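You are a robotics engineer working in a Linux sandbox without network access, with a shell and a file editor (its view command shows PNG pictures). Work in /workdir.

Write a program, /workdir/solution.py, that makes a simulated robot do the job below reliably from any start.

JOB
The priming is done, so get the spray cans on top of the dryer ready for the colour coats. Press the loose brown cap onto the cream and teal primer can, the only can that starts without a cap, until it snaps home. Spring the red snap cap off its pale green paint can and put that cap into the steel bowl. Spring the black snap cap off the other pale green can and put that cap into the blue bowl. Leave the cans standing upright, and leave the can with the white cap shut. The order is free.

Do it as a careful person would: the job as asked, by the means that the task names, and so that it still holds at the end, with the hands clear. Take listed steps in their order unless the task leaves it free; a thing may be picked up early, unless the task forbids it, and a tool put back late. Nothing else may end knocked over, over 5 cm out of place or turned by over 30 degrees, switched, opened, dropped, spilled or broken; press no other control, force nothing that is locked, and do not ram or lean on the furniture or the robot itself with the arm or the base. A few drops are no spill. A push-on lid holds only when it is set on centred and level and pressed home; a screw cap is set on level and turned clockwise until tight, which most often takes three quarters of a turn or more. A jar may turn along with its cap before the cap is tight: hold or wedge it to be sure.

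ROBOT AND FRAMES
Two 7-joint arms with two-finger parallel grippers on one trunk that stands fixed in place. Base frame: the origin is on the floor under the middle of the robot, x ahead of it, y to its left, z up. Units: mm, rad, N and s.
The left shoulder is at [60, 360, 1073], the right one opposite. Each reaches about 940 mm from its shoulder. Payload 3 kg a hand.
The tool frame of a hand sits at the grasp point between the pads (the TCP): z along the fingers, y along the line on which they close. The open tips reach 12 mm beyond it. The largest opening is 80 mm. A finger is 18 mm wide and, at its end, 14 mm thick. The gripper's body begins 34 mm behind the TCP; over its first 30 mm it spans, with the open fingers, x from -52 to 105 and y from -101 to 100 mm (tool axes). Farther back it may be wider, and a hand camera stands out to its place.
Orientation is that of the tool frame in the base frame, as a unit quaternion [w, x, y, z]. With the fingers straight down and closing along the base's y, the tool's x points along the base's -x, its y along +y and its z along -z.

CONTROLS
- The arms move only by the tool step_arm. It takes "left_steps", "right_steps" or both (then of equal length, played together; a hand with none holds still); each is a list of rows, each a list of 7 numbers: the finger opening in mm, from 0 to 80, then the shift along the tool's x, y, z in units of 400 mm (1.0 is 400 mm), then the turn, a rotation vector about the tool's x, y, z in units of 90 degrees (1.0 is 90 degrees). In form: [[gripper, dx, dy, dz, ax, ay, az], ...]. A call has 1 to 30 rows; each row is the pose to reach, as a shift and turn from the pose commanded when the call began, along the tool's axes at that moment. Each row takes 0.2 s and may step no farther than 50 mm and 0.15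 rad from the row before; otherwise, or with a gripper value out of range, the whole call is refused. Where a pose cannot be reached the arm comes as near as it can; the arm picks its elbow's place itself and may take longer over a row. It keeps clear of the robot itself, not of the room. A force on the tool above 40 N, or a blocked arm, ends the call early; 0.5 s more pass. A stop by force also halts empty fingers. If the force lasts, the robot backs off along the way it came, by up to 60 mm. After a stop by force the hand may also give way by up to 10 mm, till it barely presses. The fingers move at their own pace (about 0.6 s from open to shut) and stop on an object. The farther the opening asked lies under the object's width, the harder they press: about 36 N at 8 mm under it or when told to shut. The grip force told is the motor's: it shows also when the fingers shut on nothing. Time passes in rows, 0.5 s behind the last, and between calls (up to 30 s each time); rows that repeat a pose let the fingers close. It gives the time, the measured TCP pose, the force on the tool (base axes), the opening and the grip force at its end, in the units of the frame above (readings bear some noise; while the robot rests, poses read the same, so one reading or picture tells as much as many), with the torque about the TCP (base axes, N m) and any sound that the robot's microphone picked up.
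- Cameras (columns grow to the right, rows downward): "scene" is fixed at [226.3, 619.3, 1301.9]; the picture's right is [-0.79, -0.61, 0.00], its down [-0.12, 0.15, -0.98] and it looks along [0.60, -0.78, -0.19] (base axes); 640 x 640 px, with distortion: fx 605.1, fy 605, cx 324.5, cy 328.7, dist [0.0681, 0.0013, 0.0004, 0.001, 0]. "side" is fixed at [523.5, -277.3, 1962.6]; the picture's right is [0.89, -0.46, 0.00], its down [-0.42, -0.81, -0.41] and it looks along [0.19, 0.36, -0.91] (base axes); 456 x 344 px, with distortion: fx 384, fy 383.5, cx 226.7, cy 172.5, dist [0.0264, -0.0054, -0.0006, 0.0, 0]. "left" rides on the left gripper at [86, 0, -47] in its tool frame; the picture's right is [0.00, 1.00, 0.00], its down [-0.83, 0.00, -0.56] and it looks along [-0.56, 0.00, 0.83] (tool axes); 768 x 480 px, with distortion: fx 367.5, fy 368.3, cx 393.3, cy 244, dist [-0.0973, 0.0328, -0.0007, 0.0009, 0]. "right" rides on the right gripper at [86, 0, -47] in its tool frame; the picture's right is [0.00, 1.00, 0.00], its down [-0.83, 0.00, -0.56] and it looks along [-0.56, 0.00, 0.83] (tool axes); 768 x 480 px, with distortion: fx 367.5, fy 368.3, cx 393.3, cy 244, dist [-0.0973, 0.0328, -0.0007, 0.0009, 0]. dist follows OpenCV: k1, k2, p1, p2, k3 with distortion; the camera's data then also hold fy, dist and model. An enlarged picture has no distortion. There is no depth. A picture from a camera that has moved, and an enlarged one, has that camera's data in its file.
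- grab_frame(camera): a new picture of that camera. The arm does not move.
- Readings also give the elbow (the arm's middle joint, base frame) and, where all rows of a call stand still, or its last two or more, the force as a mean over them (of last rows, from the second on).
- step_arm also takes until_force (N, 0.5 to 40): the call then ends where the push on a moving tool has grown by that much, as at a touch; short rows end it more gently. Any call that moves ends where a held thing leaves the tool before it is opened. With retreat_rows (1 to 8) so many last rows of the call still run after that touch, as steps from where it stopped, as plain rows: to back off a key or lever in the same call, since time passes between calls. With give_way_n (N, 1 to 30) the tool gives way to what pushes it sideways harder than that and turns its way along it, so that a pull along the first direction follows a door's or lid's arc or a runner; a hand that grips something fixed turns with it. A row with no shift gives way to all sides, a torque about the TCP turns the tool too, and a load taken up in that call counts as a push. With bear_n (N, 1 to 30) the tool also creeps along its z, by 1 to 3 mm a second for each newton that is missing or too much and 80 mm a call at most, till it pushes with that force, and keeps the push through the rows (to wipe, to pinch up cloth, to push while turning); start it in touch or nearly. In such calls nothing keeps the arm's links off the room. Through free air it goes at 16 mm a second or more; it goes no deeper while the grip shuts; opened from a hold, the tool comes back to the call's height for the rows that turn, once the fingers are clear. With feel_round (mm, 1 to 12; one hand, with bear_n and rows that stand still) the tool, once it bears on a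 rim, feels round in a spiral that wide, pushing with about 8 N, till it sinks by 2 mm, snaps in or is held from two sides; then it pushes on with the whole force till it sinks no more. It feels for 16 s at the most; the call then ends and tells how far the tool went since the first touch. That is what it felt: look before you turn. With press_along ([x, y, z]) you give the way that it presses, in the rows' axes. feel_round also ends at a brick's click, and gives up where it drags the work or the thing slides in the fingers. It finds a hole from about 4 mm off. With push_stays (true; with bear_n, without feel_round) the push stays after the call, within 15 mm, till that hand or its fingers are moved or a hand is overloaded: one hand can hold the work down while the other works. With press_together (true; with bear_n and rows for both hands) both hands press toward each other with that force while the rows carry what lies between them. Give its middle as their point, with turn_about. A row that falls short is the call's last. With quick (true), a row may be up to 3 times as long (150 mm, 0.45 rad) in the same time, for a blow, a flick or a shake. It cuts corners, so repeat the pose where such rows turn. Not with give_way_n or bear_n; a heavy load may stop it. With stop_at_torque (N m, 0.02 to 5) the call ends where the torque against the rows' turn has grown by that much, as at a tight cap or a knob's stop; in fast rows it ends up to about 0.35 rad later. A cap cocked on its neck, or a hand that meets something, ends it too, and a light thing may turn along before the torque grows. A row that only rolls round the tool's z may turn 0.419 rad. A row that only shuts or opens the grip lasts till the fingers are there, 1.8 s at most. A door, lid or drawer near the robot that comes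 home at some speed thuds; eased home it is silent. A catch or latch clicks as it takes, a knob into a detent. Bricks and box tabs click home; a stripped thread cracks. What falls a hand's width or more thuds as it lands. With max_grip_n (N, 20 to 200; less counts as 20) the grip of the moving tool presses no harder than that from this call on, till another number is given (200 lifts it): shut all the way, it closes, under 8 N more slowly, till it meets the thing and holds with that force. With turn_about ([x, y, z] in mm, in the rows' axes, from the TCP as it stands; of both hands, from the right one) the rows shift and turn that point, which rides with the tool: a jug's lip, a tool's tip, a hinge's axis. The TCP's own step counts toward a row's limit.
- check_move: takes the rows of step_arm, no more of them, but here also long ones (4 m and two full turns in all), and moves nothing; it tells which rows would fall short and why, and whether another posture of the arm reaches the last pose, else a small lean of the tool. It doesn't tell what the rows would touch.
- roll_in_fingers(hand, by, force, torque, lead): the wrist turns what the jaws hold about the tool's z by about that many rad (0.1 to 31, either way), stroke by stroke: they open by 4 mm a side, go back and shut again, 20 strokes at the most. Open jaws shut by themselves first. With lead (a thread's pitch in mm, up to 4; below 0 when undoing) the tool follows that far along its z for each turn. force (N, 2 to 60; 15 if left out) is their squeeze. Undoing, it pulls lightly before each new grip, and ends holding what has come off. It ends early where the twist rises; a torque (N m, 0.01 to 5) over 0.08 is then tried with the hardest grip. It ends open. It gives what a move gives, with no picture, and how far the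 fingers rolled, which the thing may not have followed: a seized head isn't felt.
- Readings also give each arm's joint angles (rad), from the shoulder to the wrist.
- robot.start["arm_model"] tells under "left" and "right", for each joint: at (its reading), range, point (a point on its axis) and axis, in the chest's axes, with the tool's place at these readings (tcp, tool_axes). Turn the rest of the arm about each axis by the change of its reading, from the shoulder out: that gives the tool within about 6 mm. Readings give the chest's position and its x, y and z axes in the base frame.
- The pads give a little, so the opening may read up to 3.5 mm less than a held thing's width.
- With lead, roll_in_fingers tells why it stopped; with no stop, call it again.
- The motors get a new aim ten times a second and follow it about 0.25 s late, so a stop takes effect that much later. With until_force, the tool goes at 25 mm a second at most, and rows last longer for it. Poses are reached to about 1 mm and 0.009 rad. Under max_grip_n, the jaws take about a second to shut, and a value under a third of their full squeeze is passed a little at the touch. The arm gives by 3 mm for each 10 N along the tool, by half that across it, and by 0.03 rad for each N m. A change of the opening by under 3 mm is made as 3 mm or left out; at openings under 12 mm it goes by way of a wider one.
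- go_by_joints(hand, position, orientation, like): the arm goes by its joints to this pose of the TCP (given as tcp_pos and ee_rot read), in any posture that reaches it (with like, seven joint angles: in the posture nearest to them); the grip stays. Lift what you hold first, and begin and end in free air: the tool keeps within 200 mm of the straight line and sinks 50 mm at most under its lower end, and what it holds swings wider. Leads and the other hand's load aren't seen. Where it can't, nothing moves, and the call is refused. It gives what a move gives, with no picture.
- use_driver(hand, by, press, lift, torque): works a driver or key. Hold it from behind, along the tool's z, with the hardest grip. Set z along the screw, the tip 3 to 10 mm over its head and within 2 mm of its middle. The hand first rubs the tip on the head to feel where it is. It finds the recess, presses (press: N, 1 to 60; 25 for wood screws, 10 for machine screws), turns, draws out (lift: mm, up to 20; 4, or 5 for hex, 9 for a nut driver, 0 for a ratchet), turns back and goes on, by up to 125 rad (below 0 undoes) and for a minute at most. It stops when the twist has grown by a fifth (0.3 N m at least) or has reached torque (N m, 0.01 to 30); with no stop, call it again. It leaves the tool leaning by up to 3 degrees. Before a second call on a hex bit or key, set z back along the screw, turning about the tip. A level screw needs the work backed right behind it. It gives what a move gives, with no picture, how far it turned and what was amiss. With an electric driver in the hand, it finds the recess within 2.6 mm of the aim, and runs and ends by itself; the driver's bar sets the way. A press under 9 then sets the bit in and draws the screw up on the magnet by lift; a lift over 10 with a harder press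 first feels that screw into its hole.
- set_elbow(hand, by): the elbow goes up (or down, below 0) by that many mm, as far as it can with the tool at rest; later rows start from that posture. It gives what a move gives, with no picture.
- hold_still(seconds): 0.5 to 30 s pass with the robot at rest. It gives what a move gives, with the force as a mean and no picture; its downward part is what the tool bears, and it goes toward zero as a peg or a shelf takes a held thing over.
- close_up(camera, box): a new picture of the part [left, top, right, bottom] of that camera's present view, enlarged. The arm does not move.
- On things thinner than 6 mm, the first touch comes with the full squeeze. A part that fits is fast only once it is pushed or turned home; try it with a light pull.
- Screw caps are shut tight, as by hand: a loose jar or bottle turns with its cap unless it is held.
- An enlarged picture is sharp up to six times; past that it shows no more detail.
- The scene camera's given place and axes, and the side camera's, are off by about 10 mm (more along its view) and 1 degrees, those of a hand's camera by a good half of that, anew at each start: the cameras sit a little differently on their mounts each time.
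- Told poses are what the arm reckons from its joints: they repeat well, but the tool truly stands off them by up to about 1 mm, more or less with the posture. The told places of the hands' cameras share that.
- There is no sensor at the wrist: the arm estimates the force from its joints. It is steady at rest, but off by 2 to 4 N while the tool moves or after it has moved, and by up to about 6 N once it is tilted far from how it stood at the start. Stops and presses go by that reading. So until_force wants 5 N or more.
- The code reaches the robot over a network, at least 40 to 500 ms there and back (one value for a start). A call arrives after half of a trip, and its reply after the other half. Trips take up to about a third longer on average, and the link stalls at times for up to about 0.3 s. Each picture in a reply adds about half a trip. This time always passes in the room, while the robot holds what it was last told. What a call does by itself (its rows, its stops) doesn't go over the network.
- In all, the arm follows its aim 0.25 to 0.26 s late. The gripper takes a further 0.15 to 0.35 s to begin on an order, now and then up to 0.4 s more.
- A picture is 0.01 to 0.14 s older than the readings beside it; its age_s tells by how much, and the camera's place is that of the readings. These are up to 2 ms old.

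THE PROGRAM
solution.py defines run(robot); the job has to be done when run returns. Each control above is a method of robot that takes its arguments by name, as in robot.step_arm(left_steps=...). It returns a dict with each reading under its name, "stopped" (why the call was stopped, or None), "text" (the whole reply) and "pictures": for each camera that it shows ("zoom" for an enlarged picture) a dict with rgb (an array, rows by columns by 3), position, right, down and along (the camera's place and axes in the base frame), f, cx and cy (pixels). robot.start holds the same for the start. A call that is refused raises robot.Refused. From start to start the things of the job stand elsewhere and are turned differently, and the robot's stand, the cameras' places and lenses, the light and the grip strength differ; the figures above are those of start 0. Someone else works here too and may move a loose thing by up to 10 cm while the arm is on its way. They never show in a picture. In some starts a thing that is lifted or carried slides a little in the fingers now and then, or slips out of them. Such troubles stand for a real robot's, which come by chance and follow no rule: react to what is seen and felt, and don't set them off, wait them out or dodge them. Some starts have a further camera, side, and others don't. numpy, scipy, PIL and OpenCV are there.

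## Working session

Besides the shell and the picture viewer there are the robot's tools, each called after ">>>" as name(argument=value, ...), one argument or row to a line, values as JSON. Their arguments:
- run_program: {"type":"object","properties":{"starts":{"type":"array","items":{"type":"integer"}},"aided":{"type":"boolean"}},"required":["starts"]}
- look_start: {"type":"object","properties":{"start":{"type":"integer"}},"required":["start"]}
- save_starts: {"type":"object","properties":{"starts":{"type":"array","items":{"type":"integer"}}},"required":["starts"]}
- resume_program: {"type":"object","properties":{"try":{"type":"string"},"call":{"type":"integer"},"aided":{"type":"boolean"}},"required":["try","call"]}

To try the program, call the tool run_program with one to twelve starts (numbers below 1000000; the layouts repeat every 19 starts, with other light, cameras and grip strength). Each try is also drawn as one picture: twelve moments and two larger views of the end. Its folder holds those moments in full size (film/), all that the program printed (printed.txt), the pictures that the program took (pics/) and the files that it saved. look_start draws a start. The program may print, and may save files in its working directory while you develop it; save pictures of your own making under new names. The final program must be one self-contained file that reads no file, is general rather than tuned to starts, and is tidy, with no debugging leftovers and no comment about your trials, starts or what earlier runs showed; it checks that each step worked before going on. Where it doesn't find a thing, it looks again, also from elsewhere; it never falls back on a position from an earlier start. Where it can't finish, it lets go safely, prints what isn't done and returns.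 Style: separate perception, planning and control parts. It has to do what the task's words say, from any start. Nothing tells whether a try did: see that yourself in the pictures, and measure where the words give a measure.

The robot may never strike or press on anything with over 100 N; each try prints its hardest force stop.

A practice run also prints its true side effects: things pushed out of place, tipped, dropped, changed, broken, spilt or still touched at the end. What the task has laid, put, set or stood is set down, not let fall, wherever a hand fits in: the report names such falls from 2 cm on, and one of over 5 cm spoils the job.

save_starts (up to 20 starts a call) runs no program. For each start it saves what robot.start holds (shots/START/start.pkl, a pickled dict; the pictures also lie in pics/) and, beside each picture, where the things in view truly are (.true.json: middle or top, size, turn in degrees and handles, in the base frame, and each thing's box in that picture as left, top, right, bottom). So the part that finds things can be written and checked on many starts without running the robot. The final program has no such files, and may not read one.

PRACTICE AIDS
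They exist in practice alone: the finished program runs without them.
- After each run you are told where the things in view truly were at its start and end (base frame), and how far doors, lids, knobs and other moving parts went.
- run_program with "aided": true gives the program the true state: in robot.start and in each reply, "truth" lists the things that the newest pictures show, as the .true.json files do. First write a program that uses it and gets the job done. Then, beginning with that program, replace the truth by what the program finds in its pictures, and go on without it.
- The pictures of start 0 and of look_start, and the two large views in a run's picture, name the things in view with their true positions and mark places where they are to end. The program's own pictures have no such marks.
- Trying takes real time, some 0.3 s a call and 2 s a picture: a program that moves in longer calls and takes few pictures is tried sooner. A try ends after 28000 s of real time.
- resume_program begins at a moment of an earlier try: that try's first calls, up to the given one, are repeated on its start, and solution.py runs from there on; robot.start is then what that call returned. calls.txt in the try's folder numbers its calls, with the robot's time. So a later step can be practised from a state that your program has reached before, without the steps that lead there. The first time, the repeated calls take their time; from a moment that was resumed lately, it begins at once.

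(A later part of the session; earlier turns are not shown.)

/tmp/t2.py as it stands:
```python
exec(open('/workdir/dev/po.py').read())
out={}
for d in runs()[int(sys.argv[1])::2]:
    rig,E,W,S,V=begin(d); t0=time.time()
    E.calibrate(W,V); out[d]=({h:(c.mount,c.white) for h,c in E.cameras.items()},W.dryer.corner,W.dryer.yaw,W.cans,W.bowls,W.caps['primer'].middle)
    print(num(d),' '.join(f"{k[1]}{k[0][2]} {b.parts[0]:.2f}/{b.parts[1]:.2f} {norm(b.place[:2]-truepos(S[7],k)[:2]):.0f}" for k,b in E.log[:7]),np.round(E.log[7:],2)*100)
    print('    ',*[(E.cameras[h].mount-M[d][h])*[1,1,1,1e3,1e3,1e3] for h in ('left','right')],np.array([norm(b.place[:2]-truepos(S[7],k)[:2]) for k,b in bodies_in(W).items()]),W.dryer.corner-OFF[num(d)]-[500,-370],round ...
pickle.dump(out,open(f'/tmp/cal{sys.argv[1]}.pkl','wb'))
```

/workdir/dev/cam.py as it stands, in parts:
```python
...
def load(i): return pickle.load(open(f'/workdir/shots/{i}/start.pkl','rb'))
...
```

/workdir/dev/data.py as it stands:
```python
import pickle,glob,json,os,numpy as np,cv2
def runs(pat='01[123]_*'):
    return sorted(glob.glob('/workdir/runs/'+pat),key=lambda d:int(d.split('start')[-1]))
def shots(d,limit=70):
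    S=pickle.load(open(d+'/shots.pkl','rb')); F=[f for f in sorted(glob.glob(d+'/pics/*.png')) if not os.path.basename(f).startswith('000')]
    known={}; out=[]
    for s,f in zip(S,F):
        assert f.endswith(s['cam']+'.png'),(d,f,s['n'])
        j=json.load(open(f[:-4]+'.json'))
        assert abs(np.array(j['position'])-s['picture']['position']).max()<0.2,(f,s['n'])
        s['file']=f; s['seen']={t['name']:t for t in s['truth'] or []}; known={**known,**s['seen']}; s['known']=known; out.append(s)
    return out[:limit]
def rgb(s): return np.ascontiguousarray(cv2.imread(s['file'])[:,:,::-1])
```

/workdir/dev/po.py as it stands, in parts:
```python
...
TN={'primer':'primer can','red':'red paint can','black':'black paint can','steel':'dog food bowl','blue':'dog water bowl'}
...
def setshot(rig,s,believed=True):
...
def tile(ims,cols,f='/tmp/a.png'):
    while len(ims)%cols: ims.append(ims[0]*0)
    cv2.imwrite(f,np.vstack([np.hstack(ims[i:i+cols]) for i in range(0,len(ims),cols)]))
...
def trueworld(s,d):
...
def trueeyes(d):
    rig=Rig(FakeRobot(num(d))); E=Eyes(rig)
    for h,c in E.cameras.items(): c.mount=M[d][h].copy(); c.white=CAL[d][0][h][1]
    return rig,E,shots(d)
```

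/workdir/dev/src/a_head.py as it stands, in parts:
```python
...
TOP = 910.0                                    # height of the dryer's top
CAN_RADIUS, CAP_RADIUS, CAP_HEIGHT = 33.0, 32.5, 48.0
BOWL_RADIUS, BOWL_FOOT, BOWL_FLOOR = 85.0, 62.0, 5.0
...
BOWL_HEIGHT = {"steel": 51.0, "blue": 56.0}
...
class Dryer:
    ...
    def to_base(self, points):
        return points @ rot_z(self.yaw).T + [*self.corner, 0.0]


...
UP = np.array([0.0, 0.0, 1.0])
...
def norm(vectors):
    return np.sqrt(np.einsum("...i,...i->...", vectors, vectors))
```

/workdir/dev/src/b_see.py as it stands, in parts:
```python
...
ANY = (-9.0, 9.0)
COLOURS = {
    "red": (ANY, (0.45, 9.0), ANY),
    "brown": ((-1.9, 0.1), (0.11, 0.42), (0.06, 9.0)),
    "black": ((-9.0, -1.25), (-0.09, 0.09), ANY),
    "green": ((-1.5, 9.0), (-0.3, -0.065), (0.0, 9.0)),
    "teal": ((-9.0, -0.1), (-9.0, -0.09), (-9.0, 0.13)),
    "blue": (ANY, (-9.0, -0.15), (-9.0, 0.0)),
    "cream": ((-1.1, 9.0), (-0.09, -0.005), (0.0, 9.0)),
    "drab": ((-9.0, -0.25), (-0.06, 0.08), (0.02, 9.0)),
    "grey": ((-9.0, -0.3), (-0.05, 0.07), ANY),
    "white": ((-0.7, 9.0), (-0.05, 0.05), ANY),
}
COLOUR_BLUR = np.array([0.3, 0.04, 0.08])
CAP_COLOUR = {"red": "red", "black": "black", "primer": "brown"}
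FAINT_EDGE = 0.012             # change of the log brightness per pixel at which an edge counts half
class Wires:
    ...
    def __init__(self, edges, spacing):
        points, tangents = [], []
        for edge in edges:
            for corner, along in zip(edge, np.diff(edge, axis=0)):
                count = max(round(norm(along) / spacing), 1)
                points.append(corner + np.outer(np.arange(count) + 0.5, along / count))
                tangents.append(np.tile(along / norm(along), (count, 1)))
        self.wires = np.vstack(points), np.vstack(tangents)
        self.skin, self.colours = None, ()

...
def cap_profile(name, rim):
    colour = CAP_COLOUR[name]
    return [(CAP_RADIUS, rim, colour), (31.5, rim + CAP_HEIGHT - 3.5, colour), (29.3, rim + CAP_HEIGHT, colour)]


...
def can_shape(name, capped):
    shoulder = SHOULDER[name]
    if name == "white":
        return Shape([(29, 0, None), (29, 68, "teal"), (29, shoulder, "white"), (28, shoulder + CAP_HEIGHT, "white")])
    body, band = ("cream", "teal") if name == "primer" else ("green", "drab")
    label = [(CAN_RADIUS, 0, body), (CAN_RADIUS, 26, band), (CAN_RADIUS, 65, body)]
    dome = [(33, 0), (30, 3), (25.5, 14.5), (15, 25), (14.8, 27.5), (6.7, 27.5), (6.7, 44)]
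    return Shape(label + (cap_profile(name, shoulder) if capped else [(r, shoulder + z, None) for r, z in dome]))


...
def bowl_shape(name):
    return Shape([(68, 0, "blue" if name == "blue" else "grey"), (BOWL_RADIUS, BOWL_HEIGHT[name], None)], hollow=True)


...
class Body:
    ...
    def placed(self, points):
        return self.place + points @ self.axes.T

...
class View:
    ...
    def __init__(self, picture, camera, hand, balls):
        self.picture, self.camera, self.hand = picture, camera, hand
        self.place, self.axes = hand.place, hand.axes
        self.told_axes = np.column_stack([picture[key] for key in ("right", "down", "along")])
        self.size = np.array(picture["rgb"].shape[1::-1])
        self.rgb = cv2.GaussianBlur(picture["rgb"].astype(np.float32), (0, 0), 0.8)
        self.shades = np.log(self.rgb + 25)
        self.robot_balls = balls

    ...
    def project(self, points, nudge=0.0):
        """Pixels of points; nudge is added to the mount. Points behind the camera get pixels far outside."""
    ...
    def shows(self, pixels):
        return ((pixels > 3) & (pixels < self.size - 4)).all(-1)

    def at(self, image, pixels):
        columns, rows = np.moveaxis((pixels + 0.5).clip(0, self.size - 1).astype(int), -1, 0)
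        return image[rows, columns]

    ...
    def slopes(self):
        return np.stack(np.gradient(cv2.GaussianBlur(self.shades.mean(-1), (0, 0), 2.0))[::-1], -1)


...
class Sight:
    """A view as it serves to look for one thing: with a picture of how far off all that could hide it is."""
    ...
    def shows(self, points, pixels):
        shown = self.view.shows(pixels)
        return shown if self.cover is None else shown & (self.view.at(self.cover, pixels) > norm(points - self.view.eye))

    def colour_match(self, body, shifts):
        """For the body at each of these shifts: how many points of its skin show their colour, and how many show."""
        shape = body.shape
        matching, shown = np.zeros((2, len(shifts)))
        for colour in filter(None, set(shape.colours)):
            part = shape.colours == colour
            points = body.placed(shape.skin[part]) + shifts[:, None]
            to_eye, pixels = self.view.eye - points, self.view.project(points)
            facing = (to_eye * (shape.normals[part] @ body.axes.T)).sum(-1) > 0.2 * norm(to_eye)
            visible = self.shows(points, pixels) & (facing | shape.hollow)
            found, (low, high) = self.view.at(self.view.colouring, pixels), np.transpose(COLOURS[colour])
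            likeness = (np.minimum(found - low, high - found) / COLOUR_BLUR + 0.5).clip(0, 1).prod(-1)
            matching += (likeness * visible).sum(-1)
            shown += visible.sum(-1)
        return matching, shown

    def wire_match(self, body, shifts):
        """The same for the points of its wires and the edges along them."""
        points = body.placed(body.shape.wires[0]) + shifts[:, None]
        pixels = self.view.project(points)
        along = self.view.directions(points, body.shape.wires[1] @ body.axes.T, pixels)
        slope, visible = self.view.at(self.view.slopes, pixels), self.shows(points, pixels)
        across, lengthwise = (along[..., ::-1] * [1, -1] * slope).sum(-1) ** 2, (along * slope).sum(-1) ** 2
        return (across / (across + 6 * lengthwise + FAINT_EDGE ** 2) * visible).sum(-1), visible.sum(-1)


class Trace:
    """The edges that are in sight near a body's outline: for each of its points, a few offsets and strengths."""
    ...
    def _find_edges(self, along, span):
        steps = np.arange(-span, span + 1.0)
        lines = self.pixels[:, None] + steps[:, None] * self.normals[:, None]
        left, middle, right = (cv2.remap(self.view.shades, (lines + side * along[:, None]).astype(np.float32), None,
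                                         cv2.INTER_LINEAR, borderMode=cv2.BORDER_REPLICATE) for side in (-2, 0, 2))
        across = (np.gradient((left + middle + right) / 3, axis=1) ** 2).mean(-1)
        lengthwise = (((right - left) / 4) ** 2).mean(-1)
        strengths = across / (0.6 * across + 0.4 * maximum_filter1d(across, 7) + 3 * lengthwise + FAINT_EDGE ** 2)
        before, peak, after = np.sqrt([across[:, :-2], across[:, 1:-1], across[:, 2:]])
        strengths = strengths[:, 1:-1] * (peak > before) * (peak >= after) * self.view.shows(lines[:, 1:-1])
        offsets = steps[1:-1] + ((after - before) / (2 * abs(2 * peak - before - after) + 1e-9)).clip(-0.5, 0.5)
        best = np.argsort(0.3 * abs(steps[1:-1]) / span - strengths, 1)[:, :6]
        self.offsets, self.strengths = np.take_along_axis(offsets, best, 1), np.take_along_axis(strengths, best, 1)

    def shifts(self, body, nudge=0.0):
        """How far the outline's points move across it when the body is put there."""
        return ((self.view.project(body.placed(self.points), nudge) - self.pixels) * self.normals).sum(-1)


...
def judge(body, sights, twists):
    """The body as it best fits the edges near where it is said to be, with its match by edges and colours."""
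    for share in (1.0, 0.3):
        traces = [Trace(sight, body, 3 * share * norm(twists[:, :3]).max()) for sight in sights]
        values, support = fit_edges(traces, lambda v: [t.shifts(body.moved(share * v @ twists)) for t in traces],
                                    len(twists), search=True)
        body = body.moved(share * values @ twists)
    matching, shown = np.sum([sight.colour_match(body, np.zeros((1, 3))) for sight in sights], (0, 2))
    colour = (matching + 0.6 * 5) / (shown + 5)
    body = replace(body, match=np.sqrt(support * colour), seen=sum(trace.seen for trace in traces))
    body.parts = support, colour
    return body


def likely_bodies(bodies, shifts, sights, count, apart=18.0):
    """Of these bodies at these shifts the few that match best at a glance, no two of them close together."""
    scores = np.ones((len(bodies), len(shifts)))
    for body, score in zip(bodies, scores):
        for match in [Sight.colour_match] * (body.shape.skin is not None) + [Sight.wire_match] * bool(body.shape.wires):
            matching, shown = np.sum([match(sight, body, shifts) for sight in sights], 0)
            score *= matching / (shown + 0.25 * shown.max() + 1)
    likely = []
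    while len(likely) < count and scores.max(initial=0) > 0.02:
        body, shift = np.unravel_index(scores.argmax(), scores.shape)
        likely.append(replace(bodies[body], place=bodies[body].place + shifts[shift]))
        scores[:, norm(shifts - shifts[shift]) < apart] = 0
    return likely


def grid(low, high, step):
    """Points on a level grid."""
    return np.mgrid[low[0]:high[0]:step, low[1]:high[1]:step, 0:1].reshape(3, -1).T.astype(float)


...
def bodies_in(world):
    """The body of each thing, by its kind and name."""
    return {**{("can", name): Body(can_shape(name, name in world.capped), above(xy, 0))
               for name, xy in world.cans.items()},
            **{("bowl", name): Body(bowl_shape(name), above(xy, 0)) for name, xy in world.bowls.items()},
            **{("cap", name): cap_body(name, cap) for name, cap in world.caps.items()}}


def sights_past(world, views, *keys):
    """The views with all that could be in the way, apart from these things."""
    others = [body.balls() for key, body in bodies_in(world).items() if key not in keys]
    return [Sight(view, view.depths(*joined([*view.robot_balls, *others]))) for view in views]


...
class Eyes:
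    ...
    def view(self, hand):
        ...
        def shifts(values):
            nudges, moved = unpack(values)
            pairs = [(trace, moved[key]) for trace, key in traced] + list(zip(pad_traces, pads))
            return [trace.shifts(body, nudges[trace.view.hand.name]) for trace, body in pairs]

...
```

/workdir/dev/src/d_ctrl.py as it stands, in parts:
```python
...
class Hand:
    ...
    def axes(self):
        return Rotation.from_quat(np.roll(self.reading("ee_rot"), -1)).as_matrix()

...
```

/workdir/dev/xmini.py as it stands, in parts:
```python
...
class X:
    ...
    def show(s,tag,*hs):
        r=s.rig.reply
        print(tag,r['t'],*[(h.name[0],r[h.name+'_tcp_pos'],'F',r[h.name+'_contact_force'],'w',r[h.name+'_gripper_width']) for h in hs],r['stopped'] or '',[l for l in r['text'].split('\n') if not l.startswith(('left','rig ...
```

View /tmp/a.png

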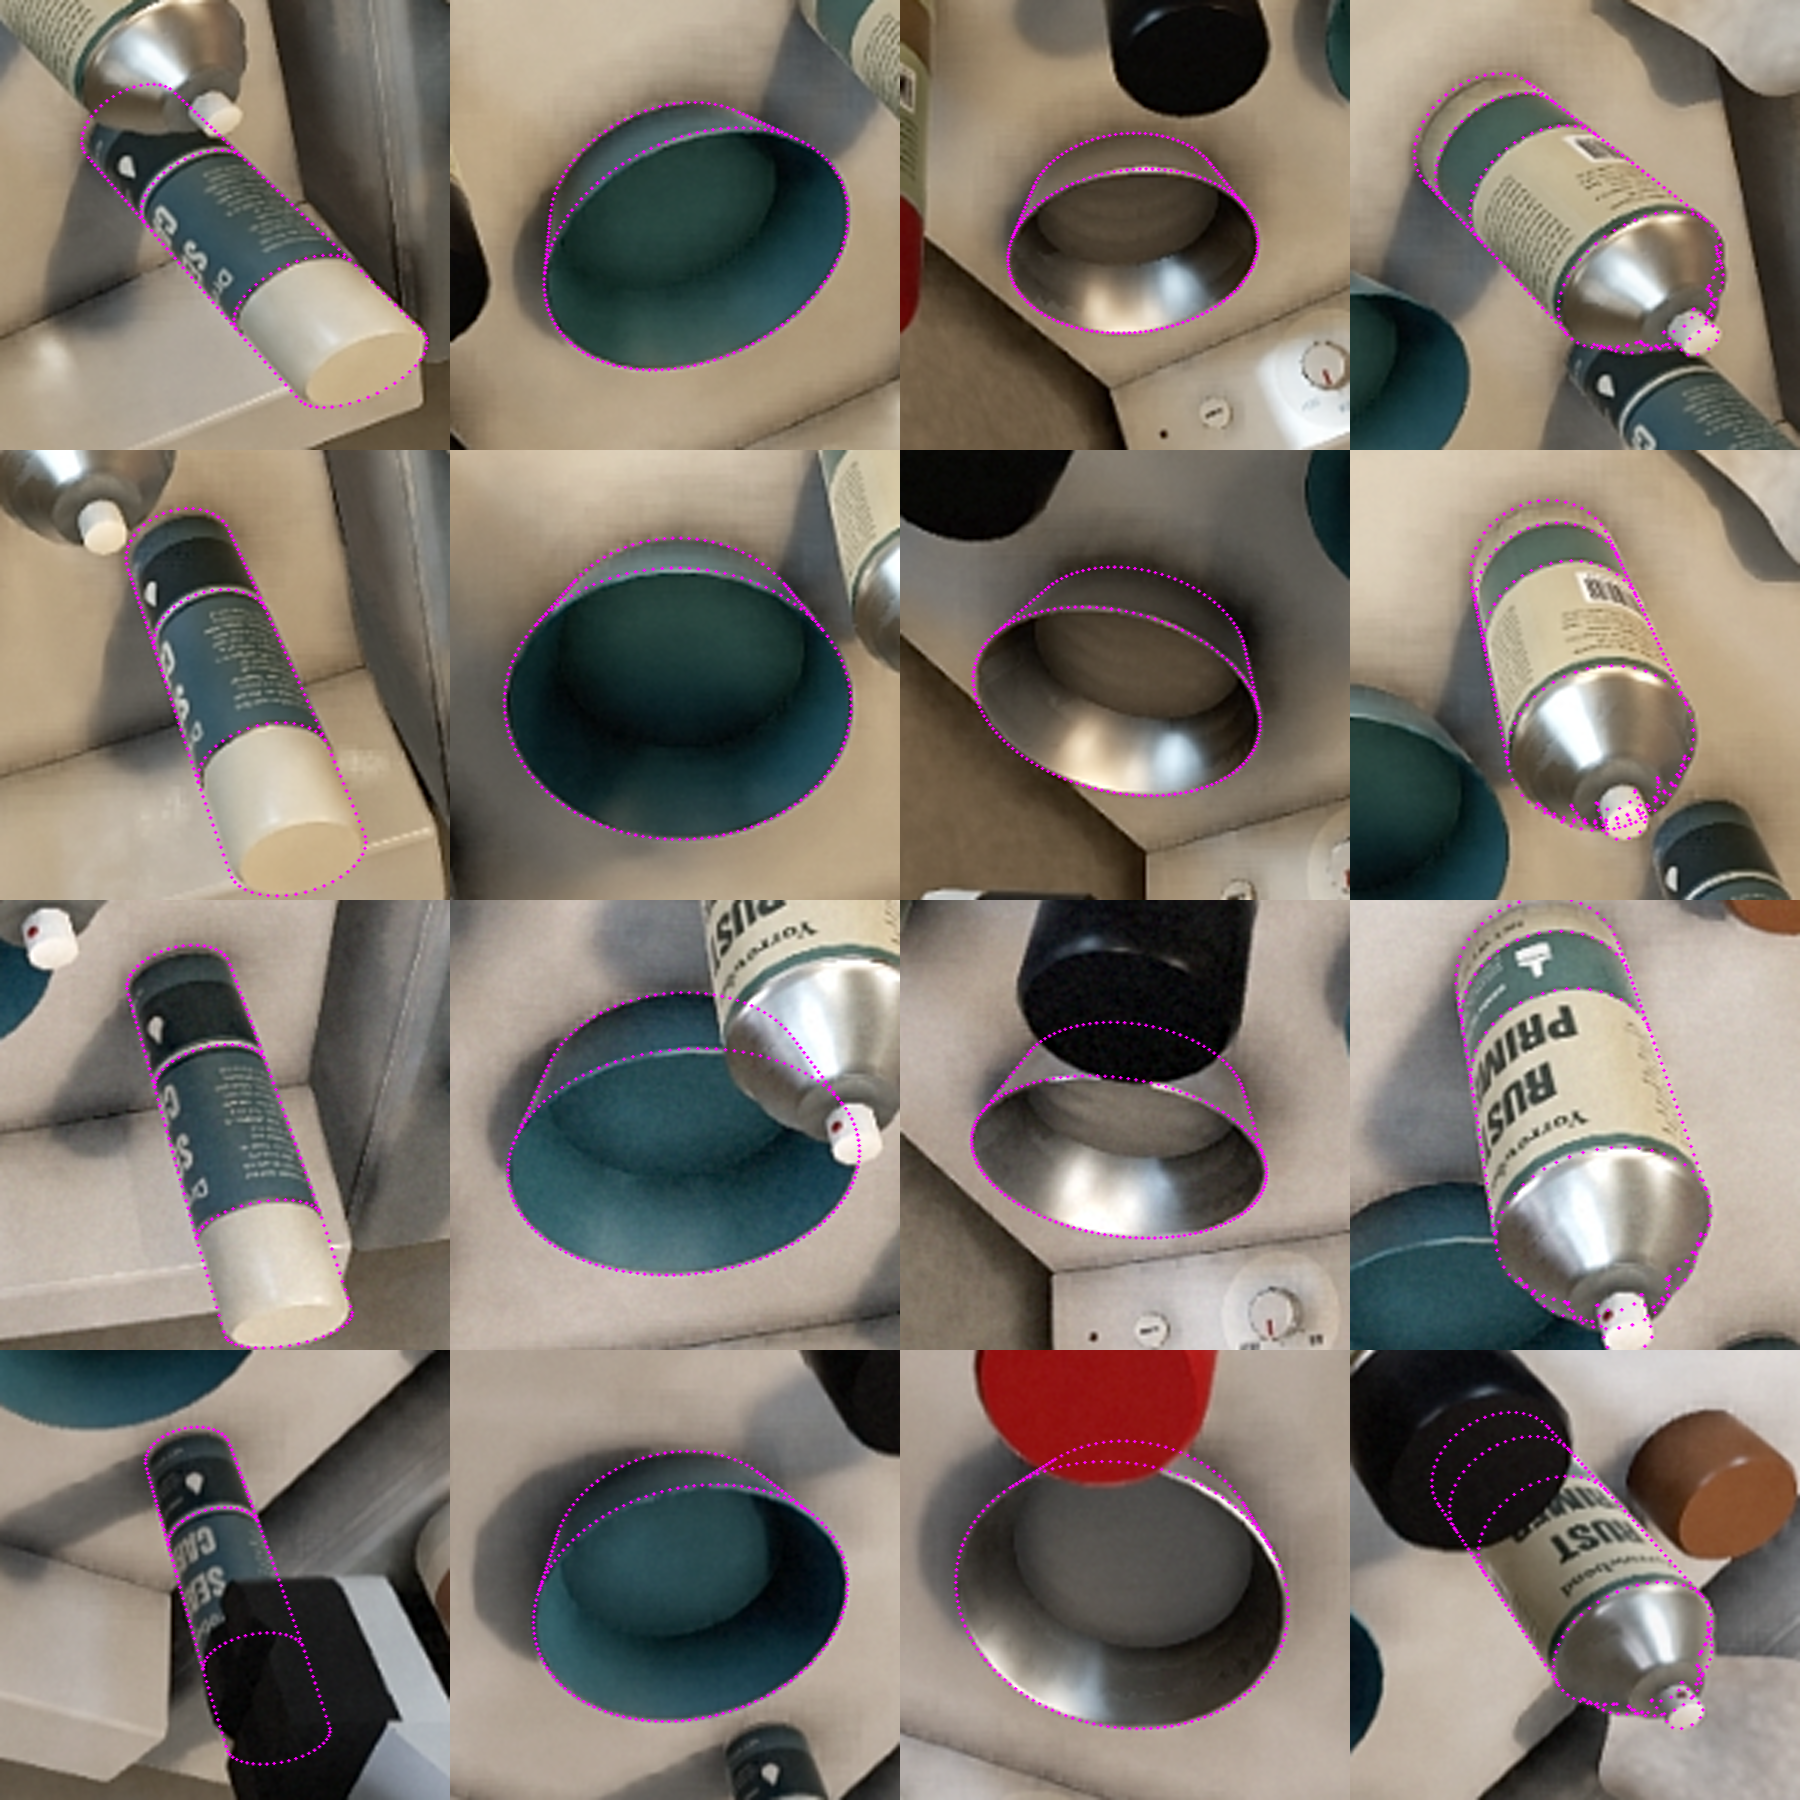

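```bash
cd /workdir && python - <<'E'
p='dev/src/b_see.py'; s=open(p).read()
s=s.replace("cv2.remap(self.view.shades, (lines","cv2.remap(self.view.rgb, (lines")
s=s.replace('''        strengths = across / (0.6 * across + 0.4 * maximum_filter1d(across, 7) + 3 * lengthwise + FAINT_EDGE ** 2)
''','''        faint = (FAINT_EDGE * (middle.mean(-1) + 25)) ** 2
        strengths = across / (0.6 * across + 0.4 * maximum_filter1d(across, 7) + 3 * lengthwise + faint)
''')
s=s.replace("        self.shades = np.log(self.rgb + 25)\n","").replace("self.shades.mean(-1)","np.log(self.rgb.mean(-1) + 25)")
open(p,'w').write(s)
E
cat > /tmp/t4.py <<'E'
exec(open('/workdir/dev/po.py').read())
import scipy.sparse as sp, scipy.sparse.linalg as spl
# joint fit: per-run mounts + (dr,dz) per ring of every shape, with the true places
rows=[];groups={}
R=runs()
for ri,d in enumerate(R):
    rig,E,S=trueeyes(d)
    for si,s in enumerate(S[:40]):
        if si>=8 and (si%2 or any(g[0] for g in s['grasp'].values())): continue
        v=E.view(setshot(rig,s)); W=trueworld(s,d)
        for key,b in bodies_in(W).items():
            nm=(TN.get(key[1],'')+(' cap' if key[0]=='cap' else ''))
            if key[1]!='white' and nm not in s['seen'] and si>=8: continue
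            t=Trace(sights_past(W,[v],key)[0],b,3)
            if t.seen<0.3: continue
            pull=t.strengths*np.exp(-.5*(t.offsets/(2*t.slack[:,None]))**2); k=pull.argmax(1); off=t.offsets[np.arange(len(k)),k]; w=pull.max(1)
            Jm=np.column_stack([t.shifts(b,e)/e.sum() for e in np.diag([.1,.1,.1,1e-4,1e-4,1e-4])])
            r=np.hypot(*t.points[:,:2].T); z=t.points[:,2]; P=b.placed(t.points)
            f=lambda dp:((v.project(P+0.1*dp)-t.pixels)*t.normals).sum(-1)/0.1
            Jr=f(np.column_stack([t.points[:,:2]/r[:,None],0*r])); Jz=f(np.tile(UP,(len(r),1)))
            sh=b.shape; ring=np.argmin(np.hypot(r[:,None]-sh.radii,z[:,None]-sh.heights),1); on=np.hypot(r-sh.radii[ring],z-sh.heights[ring])<1e-6
            for j in range(len(r)):
                g=(key[0],key[1],key[1] in W.capped and key[0]=='can',(round(r[j],1),round(z[j],1)) if on[j] else ('side',float(sh.heights[sh.heights<=z[j]].max())))
                rows.append((ri*2+(s['cam']=='right'),groups.setdefault(g,len(groups)),off[j],w[j],t.slack[j],Jr[j],Jz[j]*on[j],*Jm[j]))
A=np.array(rows); pickle.dump((A,groups),open('/tmp/rows.pkl','wb'))
E
cat > /tmp/t5.py <<'E'
exec(open('/workdir/dev/po.py').read())
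import scipy.sparse as sp
A,groups=pickle.load(open('/tmp/rows.pkl','rb')); n=len(A); nm=38*6; ng=len(groups)
cols=np.column_stack([A[:,0:1]*6+np.arange(6),nm+A[:,1:2]*2+np.arange(2)]).astype(int)
J=sp.csr_matrix((np.column_stack([A[:,7:],A[:,5:7]]).ravel(),(np.repeat(np.arange(n),8),cols.ravel())),(n,nm+2*ng))
x=np.zeros(nm+2*ng); prior=np.concatenate([np.tile([.1,.1,.1,1e4,1e4,1e4],38),np.full(2*ng,300.)])
for it in range(12):
    e=A[:,2]-J@x; w=A[:,3]*np.exp(-.5*(e/(A[:,4]*(1.5 if it<5 else 1)))**2)/A[:,4]**2
    x=np.linalg.solve((J.T@sp.diags(w)@J).toarray()+np.diag(prior),J.T@(w*A[:,2]))
print('mount change',x[:nm].reshape(-1,6).mean(0)*[1,1,1,1e3,1e3,1e3],x[:nm].reshape(-1,6).std(0)*[1,1,1,1e3,1e3,1e3])
last=None
for g,k in sorted(groups.items(),key=lambda kv:(kv[0][:3],kv[0][3][1],str(kv[0][3][0]))):
    m=A[:,1]==k
    if m.sum()<1500: continue
    if g[:3]!=last: print('\n',g[:3],end=': '); last=g[:3]
    print(f"({g[3][0]},{g[3][1]:g}) {x[nm+2*k]:+.1f},{x[nm+2*k+1]:+.1f} s{(w*A[:,4]**2)[m].mean():.2f} n{m.sum()//1000}",end=' | ')
M2={d:{h:M[d][h]+x[:nm].reshape(-1,2,6)[ri,j] for j,h in enumerate(('left','right'))} for ri,d in enumerate(runs())}
pickle.dump(M2,open('/tmp/M2.pkl','wb'))
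E
export OMP_NUM_THREADS=1; time python /tmp/t4.py && python /tmp/t5.py
```

```text
mount change [ 0.  -0.   0.5  0.2 -0.2  0.2] [0.4 0.4 0.4 0.7 0.8 0.9]

 ('bowl', 'blue', False): (68.0,0) -0.2,-0.0 s0.73 n8 | (side,0) -0.5,+0.0 s0.49 n6 | (85.0,56) -1.3,-0.1 s0.73 n32 | 
 ('bowl', 'steel', False): (68.0,0) -0.1,-0.3 s0.44 n8 | (side,0) -0.2,+0.0 s0.48 n6 | (85.0,51) -1.6,+0.2 s0.67 n34 | 
 ('can', 'black', False): (side,65) -0.1,+0.0 s0.57 n1 | (33.0,150) +0.0,-0.1 s0.55 n1 | 
 ('can', 'black', True): (33.0,0) -0.4,+0.2 s0.49 n5 | (side,0) -0.1,+0.0 s0.40 n2 | (33.0,26) -0.0,-0.3 s0.71 n5 | (side,26) -0.3,+0.0 s0.55 n4 | (33.0,65) -0.0,+0.1 s0.72 n5 | (side,65) +0.1,+0.0 s0.56 n10 | (32.5,150) -0.5,+0.5 s0.70 n6 | (side,150) -0.3,+0.0 s0.80 n5 | (31.5,194.5) -0.4,-0.2 s0.76 n2 | (29.3,198) -0.3,+0.1 s0.79 n4 | 
 ('can', 'primer', False): (33.0,0) -0.2,+0.1 s0.54 n5 | (side,0) -0.1,+0.0 s0.39 n2 | (33.0,26) -0.1,-0.5 s0.72 n5 | (side,26) -0.2,+0.0 s0.60 n5 | (33.0,65) +0.0,+0.1 s0.76 n6 | (side,65) +0.1,+0.0 s0.61 n11 | (33.0,150) -0.1,-0.2 s0.51 n10 | (30.0,153) +0.3,+0.2 s0.38 n2 | (side,153) +0.0,+0.0 s0.53 n1 | (25.5,164.5) -0.2,-0.1 s0.55 n1 | (15.0,175) +0.3,+0.2 s0.34 n1 | (14.8,177.5) +0.1,+0.0 s0.33 n3 | (side,177.5) +0.0,+0.0 s0.54 n2 | 
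 ('can', 'red', False): (33.0,0) -0.4,+0.2 s0.56 n1 | (33.0,26) -0.3,+0.1 s0.76 n1 | (side,26) -0.4,+0.0 s0.57 n1 | (33.0,65) -0.0,-0.0 s0.33 n2 | (side,65) -0.0,+0.0 s0.62 n4 | (33.0,182) -0.0,-0.0 s0.50 n2 | 
 ('can', 'red', True): (33.0,0) -0.4,+0.2 s0.51 n4 | (side,0) +0.0,+0.0 s0.45 n2 | (33.0,26) -0.2,-0.1 s0.73 n4 | (side,26) -0.3,+0.0 s0.55 n4 | (33.0,65) -0.1,-0.0 s0.37 n4 | (side,65) +0.3,+0.0 s0.61 n12 | (32.5,182) -0.2,+0.1 s0.66 n5 | (side,182) -0.1,+0.0 s0.78 n4 | (31.5,226.5) -0.1,-0.1 s0.72 n1 | (29.3,230) -0.2,+0.1 s0.79 n3 | 
 ('can', 'white', True): (29.0,0) -1.1,+0.8 s0.61 n3 | (side,0) -0.7,+0.0 s0.70 n6 | (29.0,68) -0.3,+0.4 s0.55 n4 | (side,68) -0.0,+0.0 s0.63 n9 | (29.0,157) -0.3,+0.1 s0.69 n5 | (side,157) -0.2,+0.0 s0.56 n5 | (28.0,205) -0.6,-0.3 s0.62 n4 | 
 ('cap', 'primer', False): (32.5,-24) -0.5,+0.1 s0.82 n4 | (side,-24) -0.2,+0.0 s0.77 n4 | (31.5,20.5) -0.3,-0.2 s0.79 n3 | (29.3,24) -0.3,-0.2 s0.80 n2 | 
real	0m26.521s
user	0m25.575s
sys	0m0.652s
```

```bash
cd /workdir && python - <<'E'
p='dev/src/b_see.py'; s=open(p).read()
s=s.replace('[(CAP_RADIUS, rim, colour), (31.5, rim + CAP_HEIGHT - 3.5, colour), (29.3, rim + CAP_HEIGHT, colour)]','[(32.2, rim, colour), (31.2, rim + CAP_HEIGHT - 3.5, colour), (29.0, rim + CAP_HEIGHT, colour)]')
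s=s.replace('[(29, 0, None), (29, 68, "teal"), (29, shoulder, "white"), (28, shoulder + CAP_HEIGHT, "white")]','[(28, 0, None), (28.8, 68, "teal"), (28.8, shoulder, "white"), (27.4, 205, "white")]')
s=s.replace('(BOWL_RADIUS, BOWL_HEIGHT[name], None)','(83.3, BOWL_HEIGHT[name], None)').replace('(CAN_RADIUS, 0, body), (CAN_RADIUS, 26, band)','(32.6, 0, body), (32.8, 26, band)')
open(p,'w').write(s)
E
cp /tmp/M2.pkl dev/mounts.pkl; export OMP_NUM_THREADS=1; python /tmp/t4.py && python /tmp/t5.py | grep -v "'can', 'red'\|False): (side"; cp /tmp/M2.pkl dev/mounts.pkl
cat > /tmp/t6.py <<'E'
exec(open('/workdir/dev/po.py').read())
C={}
for d in runs():
    rig,E,S=trueeyes(d)
    for si,s in enumerate(S[:60]):
        if si>=8 and si%2: continue
        v=E.view(setshot(rig,s)); W=trueworld(s,d)
        items=[(key,b,sights_past(W,[v],key)[0]) for key,b in bodies_in(W).items() if si<8 or key[1]=='white' or TN[key[1]]+(' cap' if key[0]=='cap' else '') in s['seen']]
        for key,b,sg in items:
            P=b.placed(b.shape.skin); px=v.project(P); te=v.eye-P
            ok=sg.shows(P,px)&(((te*(b.shape.normals@b.axes.T)).sum(-1)>0.3*norm(te))|b.shape.hollow)
            for c in set(b.shape.colours):
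                m=ok&(b.shape.colours==c)
                if m.sum()>8: C.setdefault((c,key[1],'inbowl' if key[0]=='cap' and key[1]!='primer' else ''),[]).append(np.median(v.at(v.colouring,px[m]),0))
        P=W.dryer.to_base(grid((20,20),(600,640),30)+TOP*UP); px=v.project(P); ok=sights_past(W,[v])[0].shows(P,px)
        C.setdefault(('table','',''),[]).extend(v.at(v.colouring,px[ok])[::7])
np.set_printoptions(precision=2)
for k,v in sorted(C.items()):
    q=np.percentile(v,[1,10,50,90,99],axis=0); print(k,len(v),*q.T,COLOURS.get(k[0],''))
E
python /tmp/t6.py
```

```text
mount change [ 0.  -0.   0.1 -0.  -0.1  0.1] [0.1 0.1 0.1 0.2 0.2 0.2]

 ('bowl', 'blue', False): (68.0,0) -0.2,-0.0 s0.73 n8 | (side,0) -0.0,+0.0 s0.50 n6 | (83.3,56) +0.0,+0.2 s0.77 n32 | 
 ('bowl', 'steel', False): (68.0,0) -0.1,-0.3 s0.45 n8 | (side,0) +0.0,+0.0 s0.50 n6 | (83.3,51) -0.3,+0.3 s0.74 n33 | 
 ('can', 'black', True): (32.6,0) -0.2,+0.1 s0.51 n5 | (side,0) -0.1,+0.0 s0.40 n2 | (32.8,26) +0.1,-0.4 s0.72 n5 | (side,26) -0.3,+0.0 s0.56 n4 | (33.0,65) -0.0,+0.1 s0.73 n5 | (side,65) +0.2,+0.0 s0.56 n10 | (32.2,150) -0.3,+0.5 s0.73 n5 | (side,150) -0.0,+0.0 s0.81 n5 | (31.2,194.5) -0.2,-0.1 s0.78 n2 | (29.0,198) -0.1,+0.1 s0.81 n4 | 
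 ('can', 'primer', False): (32.6,0) -0.1,+0.0 s0.56 n5 | (side,0) -0.1,+0.0 s0.38 n2 | (32.8,26) +0.0,-0.5 s0.71 n5 | (side,26) -0.2,+0.0 s0.60 n5 | (33.0,65) +0.0,+0.1 s0.77 n6 | (side,65) +0.1,+0.0 s0.62 n11 | (33.0,150) -0.1,-0.2 s0.51 n10 | (30.0,153) +0.3,+0.2 s0.39 n2 | (side,153) +0.0,+0.0 s0.55 n1 | (25.5,164.5) -0.1,-0.1 s0.55 n1 | (15.0,175) +0.3,+0.2 s0.35 n1 | (14.8,177.5) +0.1,+0.0 s0.34 n3 | (side,177.5) +0.0,+0.0 s0.56 n2 | 
 ('can', 'white', True): (28.0,0) -0.8,+0.6 s0.74 n3 | (side,0) -0.3,+0.0 s0.75 n6 | (28.8,68) -0.3,+0.4 s0.59 n4 | (side,68) +0.1,+0.0 s0.64 n9 | (28.8,157) -0.3,+0.0 s0.71 n5 | (side,157) +0.1,+0.0 s0.57 n5 | (27.4,205) -0.5,-0.2 s0.65 n4 | 
 ('cap', 'primer', False): (32.2,-24) -0.3,+0.0 s0.84 n4 | (side,-24) -0.0,+0.0 s0.79 n4 | (31.2,20.5) -0.1,-0.2 s0.82 n3 | (29.0,24) -0.1,-0.1 s0.83 n2 | 
(np.str_(''), 'black', '') 85 [-0.59 -0.44 -0.29 -0.11 -0.03] [-0.04 -0.04 -0.02 -0.01  0.  ] [-0.07 -0.05 -0.02  0.02  0.04] 
(np.str_(''), 'primer', '') 347 [-0.88 -0.56 -0.39 -0.2  -0.08] [-0.04 -0.03 -0.02 -0.    0.25] [-0.06 -0.04 -0.01  0.02  0.36] 
(np.str_(''), 'red', '') 124 [-0.69 -0.58 -0.27 -0.1   0.12] [-0.05 -0.04 -0.02 -0.    0.01] [-0.08 -0.04 -0.01  0.03  0.05] 
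(np.str_(''), 'white', '') 298 [-1.61 -1.43 -1.17 -1.01 -0.91] [-0.16 -0.13 -0.09 -0.05 -0.03] [-0.14 -0.1  -0.01  0.03  0.08] 
(np.str_('black'), 'black', '') 297 [-1.93 -1.88 -1.8  -1.67 -1.32] [-0.01 -0.    0.01  0.03  0.05] [-0.08 -0.05 -0.02  0.01  0.04] ((-9.0, -1.25), (-0.09, 0.09), (-9.0, 9.0))
(np.str_('black'), 'black', 'inbowl') 73 [-2.01 -1.97 -1.92 -1.83 -1.64] [-0.05 -0.02 -0.01  0.01  0.02] [-0.04 -0.02 -0.01  0.01  0.03] ((-9.0, -1.25), (-0.09, 0.09), (-9.0, 9.0))
(np.str_('blue'), 'blue', '') 427 [-1.71 -1.33 -1.12 -0.97 -0.82] [-0.42 -0.39 -0.31 -0.22 -0.14] [-0.18 -0.14 -0.12 -0.07 -0.03] ((-9.0, 9.0), (-9.0, -0.15), (-9.0, 0.0))
(np.str_('brown'), 'primer', '') 237 [-1.23 -0.93 -0.82 -0.72 -0.65] [0.19 0.21 0.24 0.26 0.28] [0.21 0.28 0.36 0.43 0.47] ((-1.9, 0.1), (0.11, 0.42), (0.06, 9.0))
(np.str_('cream'), 'primer', '') 381 [-0.92 -0.72 -0.34 -0.11  0.  ] [-0.07 -0.06 -0.04 -0.02 -0.  ] [-0.    0.03  0.09  0.16  0.19] ((-1.1, 9.0), (-0.09, -0.005), (0.0, 9.0))
(np.str_('drab'), 'black', '') 332 [-1.39 -1.08 -0.8  -0.54 -0.39] [-0.04 -0.03 -0.01  0.02  0.04] [0.06 0.12 0.19 0.26 0.35] ((-9.0, -0.25), (-0.06, 0.08), (0.02, 9.0))
(np.str_('drab'), 'red', '') 315 [-1.36 -1.12 -0.87 -0.6  -0.39] [-0.04 -0.02  0.01  0.02  0.04] [0.06 0.1  0.2  0.28 0.33] ((-9.0, -0.25), (-0.06, 0.08), (0.02, 9.0))
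(np.str_('green'), 'black', '') 371 [-0.96 -0.66 -0.33 -0.14 -0.02] [-0.19 -0.17 -0.15 -0.12 -0.08] [0.04 0.07 0.12 0.19 0.24] ((-1.5, 9.0), (-0.3, -0.065), (0.0, 9.0))
(np.str_('green'), 'red', '') 370 [-1.02 -0.65 -0.39 -0.17 -0.04] [-0.2  -0.17 -0.15 -0.12 -0.1 ] [0.05 0.08 0.16 0.23 0.27] ((-1.5, 9.0), (-0.3, -0.065), (0.0, 9.0))
(np.str_('grey'), 'steel', '') 413 [-1.21 -1.05 -0.82 -0.63 -0.52] [-0.02 -0.01  0.01  0.02  0.04] [-0.03 -0.    0.02  0.05  0.08] ((-9.0, -0.3), (-0.05, 0.07), (-9.0, 9.0))
(np.str_('red'), 'red', '') 227 [-1.53 -1.33 -1.19 -1.04 -0.92] [0.91 1.21 1.42 1.53 1.6 ] [-0.07 -0.04 -0.01  0.03  0.08] ((-9.0, 9.0), (0.45, 9.0), (-9.0, 9.0))
(np.str_('red'), 'red', 'inbowl') 102 [-1.69 -1.52 -1.33 -1.24 -1.04] [0.74 1.13 1.29 1.4  1.45] [-0.01 -0.    0.01  0.04  0.07] ((-9.0, 9.0), (0.45, 9.0), (-9.0, 9.0))
('table', '', '') 12569 [-0.95 -0.44 -0.03  0.27  0.4 ] [-0.05 -0.02  0.    0.02  0.03] [-0.16 -0.12 -0.02  0.04  0.08] 
(np.str_('teal'), 'primer', '') 302 [-1.27 -1.04 -0.76 -0.61 -0.4 ] [-0.34 -0.31 -0.25 -0.19 -0.15] [-0.08 -0.06 -0.    0.07  0.11] ((-9.0, -0.1), (-9.0, -0.09), (-9.0, 0.13))
(np.str_('teal'), 'white', '') 342 [-1.13 -0.91 -0.76 -0.59 -0.51] [-0.19 -0.17 -0.14 -0.11 -0.08] [-0.17 -0.13 -0.06 -0.02  0.03] ((-9.0, -0.1), (-9.0, -0.09), (-9.0, 0.13))
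(np.str_('white'), 'white', '') 323 [-0.35 -0.08  0.01  0.08  0.12] [-0.04 -0.03 -0.02 -0.01 -0.  ] [-0.06 -0.02  0.03  0.07  0.09] ((-0.7, 9.0), (-0.05, 0.05), (-9.0, 9.0))
```

```bash
cd /workdir && python - <<'E'
p='dev/src/b_see.py'; s=open(p).read()
a=s.index('COLOURS = {'); b=s.index('COLOUR_BLUR')
s=s[:a]+'''COLOURS = {
    "red": (ANY, (0.5, 9.0), ANY),
    "brown": ((-1.8, -0.2), (0.11, 0.42), (0.1, 9.0)),
    "black": ((-9.0, -1.35), (-0.08, 0.08), ANY),
    "green": ((-1.5, 9.0), (-0.3, -0.06), (0.0, 9.0)),
    "teal": ((-9.0, -0.2), (-9.0, -0.1), (-0.16, 0.16)),
    "slate": ((-9.0, -0.2), (-0.26, -0.05), (-9.0, 0.07)),
    "blue": (ANY, (-9.0, -0.11), (-9.0, 0.02)),
    "cream": ((-1.3, 9.0), (-0.1, 0.015), (0.0, 9.0)),
    "drab": ((-9.0, -0.25), (-0.07, 0.08), (0.03, 9.0)),
    "grey": ((-1.7, -0.3), (-0.05, 0.07), ANY),
    "white": ((-0.7, 9.0), (-0.06, 0.04), ANY),
}
'''+s[b:]
s=s.replace('(28.8, 68, "teal")','(28.8, 68, "slate")')
a=s.index('    def colour_match'); b=s.index('    def wire_match')
s=s[:a]+'''    def colour_match(self, body, shifts, colour):
        """For the body at each of these shifts: how many points that have this colour show it, and how many show."""
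        shape = body.shape
        points = body.placed(shape.skin[shape.colours == colour]) + shifts[:, None]
        to_eye, pixels = self.view.eye - points, self.view.project(points)
        facing = (to_eye * (shape.normals[shape.colours == colour] @ body.axes.T)).sum(-1) > 0.2 * norm(to_eye)
        visible = self.shows(points, pixels) & (facing | shape.hollow)
        found, (low, high) = self.view.at(self.view.colouring, pixels), np.transpose(COLOURS[colour])
        likeness = (np.minimum(found - low, high - found) / COLOUR_BLUR + 0.5).clip(0, 1).prod(-1)
        return (likeness * visible).sum(-1), visible.sum(-1)

'''+s[b:]
s=s.replace('''    matching, shown = np.sum([sight.colour_match(body, np.zeros((1, 3))) for sight in sights], (0, 2))
    colour = (matching + 0.6 * 5) / (shown + 5)
''','''    colour = 1.0
    for part in set(body.shape.colours) - {""}:
        matching, shown = np.sum([sight.colour_match(body, np.zeros((1, 3)), part) for sight in sights], (0, 2))
        colour = min(colour, (matching + 0.8 * 6) / (shown + 6))
''')
s=s.replace('''        for match in [Sight.colour_match] * (body.shape.skin is not None) + [Sight.wire_match] * bool(body.shape.wires):
            matching, shown = np.sum([match(sight, body, shifts) for sight in sights], 0)
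            score *= matching / (shown + 0.25 * shown.max() + 1)
''','''        counts = [[sight.colour_match(body, shifts, part) for sight in sights] for part in set(body.shape.colours) - {""}]
        counts += [[sight.wire_match(body, shifts) for sight in sights]] if body.shape.wires else []
        for matching, shown in np.sum(counts, 1):
            score *= (matching + 0.4 * 4) / (shown + 4)
''').replace("scores.max(initial=0) > 0.02","scores.max(initial=0) > 0")
s=s.replace("        self.skin, self.colours = None, ()","        self.colours = ()")
open(p,'w').write(s)
E
export OMP_NUM_THREADS=1; sed -i 's/print(num(d),.*/pass/' /tmp/t2.py;  python /tmp/t2.py 0 > /tmp/o0 2>&1 & python /tmp/t2.py 1 > /tmp/o1 2>&1; wait; cat /tmp/o0 /tmp/o1
```

```text
     [ 0.2  0.2 -0.7 -0.1 -0.5  0.5] [ 0.2 -0.6  0.4 -1.  -0.6  0.5] [0.3 0.5 0.5 1.4 0.5 0.8 0.5] [-1.4  0.8] 10
     [ 1.8 -0.1 -0.1 -0.6 -1.9 -1.7] [-0.6  0.  -0.3 -0.2  0.3 -0.9] [0.2 1.  0.3 1.4 0.4 1.2 0.1] [-0.2  0. ] 8
     [ 1.9  0.2 -0.5 -0.  -2.8 -0.3] [ 1.5  0.4  0.3  0.4 -2.  -0.1] [  0.1   0.3   0.3   1.1   0.4 321.7   0.3] [-2.   1.1] 10
     [-1.   0.9 -0.3  0.   2.1 -0.8] [-0.  -0.1 -0.3 -0.3 -0.2  0.6] [  0.5   0.6   0.6   2.2   1.6 244.9   0.7] [-0.8  1. ] 10
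     [-1.2  1.9 -0.9  2.3  2.1  0.5] [ 0.8  0.4 -0.3 -0.  -1.1  0.5] [  0.8   0.2   0.4   2.1   1.4 271.9   1.2] [-1.1  1.3] 10
     [ 1.  -0.6 -0.6 -1.5 -1.4  0.8] [ 0.5  0.9 -1.1  0.7 -1.9  0.1] [0.4 0.6 0.3 2.  2.  1.4 0.6] [-0.3  0.3] 9
     [ 0.2  2.8 -1.3  4.  -0.8 -1.4] [ 0.7 -0.5 -0.  -0.7 -0.9  1. ] [  0.3   0.2   0.3   1.    0.1 257.7   0.5] [-1.9  1.1] 10
     [ 0.  -0.  -1.  -1.2 -0.1 -0.1] [ 1.2 -1.2 -0.2 -2.  -3.2  1.1] [1.  0.8 0.8 2.2 1.4 1.9 0.9] [-0.9  0.6] 10
     [ 0.5  0.3 -0.4  0.1 -0.7  0.4] [-0.1  0.2 -0.5  0.1 -0.5  0.5] [0.4 0.4 0.3 1.9 0.9 0.8 0.4] [-1.  1.] 10
     [-0.3 -0.6 -0.4 -0.6  0.6 -1.9] [ 0.5 -0.6 -0.7  0.2  0.1 -1. ] [0.9 0.5 0.4 1.  0.7 0.4 1.1] [-2.1 -0.9] 10
     [-1.1 -0.3 -0.7 -0.7  1.5 -1. ] [-0.3  0.2 -0.8  0.3  0.1 -0.5] [0.4 0.5 0.4 0.8 0.9 0.9 0.3] [-0.3 -0.1] 10
     [-0.7  0.2 -0.5  0.1  1.9  0.2] [-1.1 -1.9  0.1 -3.3  1.4  1.1] [0.6 0.4 0.5 2.4 0.9 0.8 0.8] [-1.   0.9] 9
     [ 1.2  0.4 -0.2  0.5 -0.7 -1.2] [-0.5 -1.7 -0.2 -2.6  1.1 -1.9] [0.8 0.4 0.6 1.6 0.3 1.3 0.7] [-0.6  0.4] 10
     [ 0.3 -0.1 -0.3  0.3 -0.2 -0.2] [ 0.9 -0.2 -0.6 -0.2 -0.8 -0.7] [0.8 0.4 0.3 0.7 0.5 0.1 0.7] [-1.7  1. ] 10
     [-0.5 -0.1 -0.9  0.3  1.7 -0.1] [ 0.8  0.1 -0.3 -0.4 -0.5 -0.8] [0.8 0.5 0.6 2.1 1.1 0.5 1. ] [-0.1  0.3] 9
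     [-0.5  0.1 -0.2 -0.8 -0.   1.3] [ 1.5  0.2 -0.5  0.2 -4.1  0.6] [  0.8   1.1   1.1   2.3   1.4 250.8   1. ] [-1.3 -0.2] 10
     [-1.6  0.8 -0.3  1.5  2.7  0.1] [ 0.6 -0.9 -0.7 -1.5 -0.1 -0.8] [0.6 0.6 0.3 1.  0.6 0.4 1. ] [-1.   0.8] 10
     [ 0.9  0.9 -0.3  1.3 -0.6 -0.7] [ 0.   1.2 -0.5  1.4 -0.  -0.4] [0.3 0.4 0.3 1.4 0.7 0.8 0.5] [-1.   0.1] 10
     [-0.4  2.6 -0.6  3.1  0.4 -0.9] [-0.5  0.5 -0.5  0.6  0.1 -0.1] [0.1 0.5 0.4 1.5 1.1 0.8 0.2] [-1.5  0.2] 10
```

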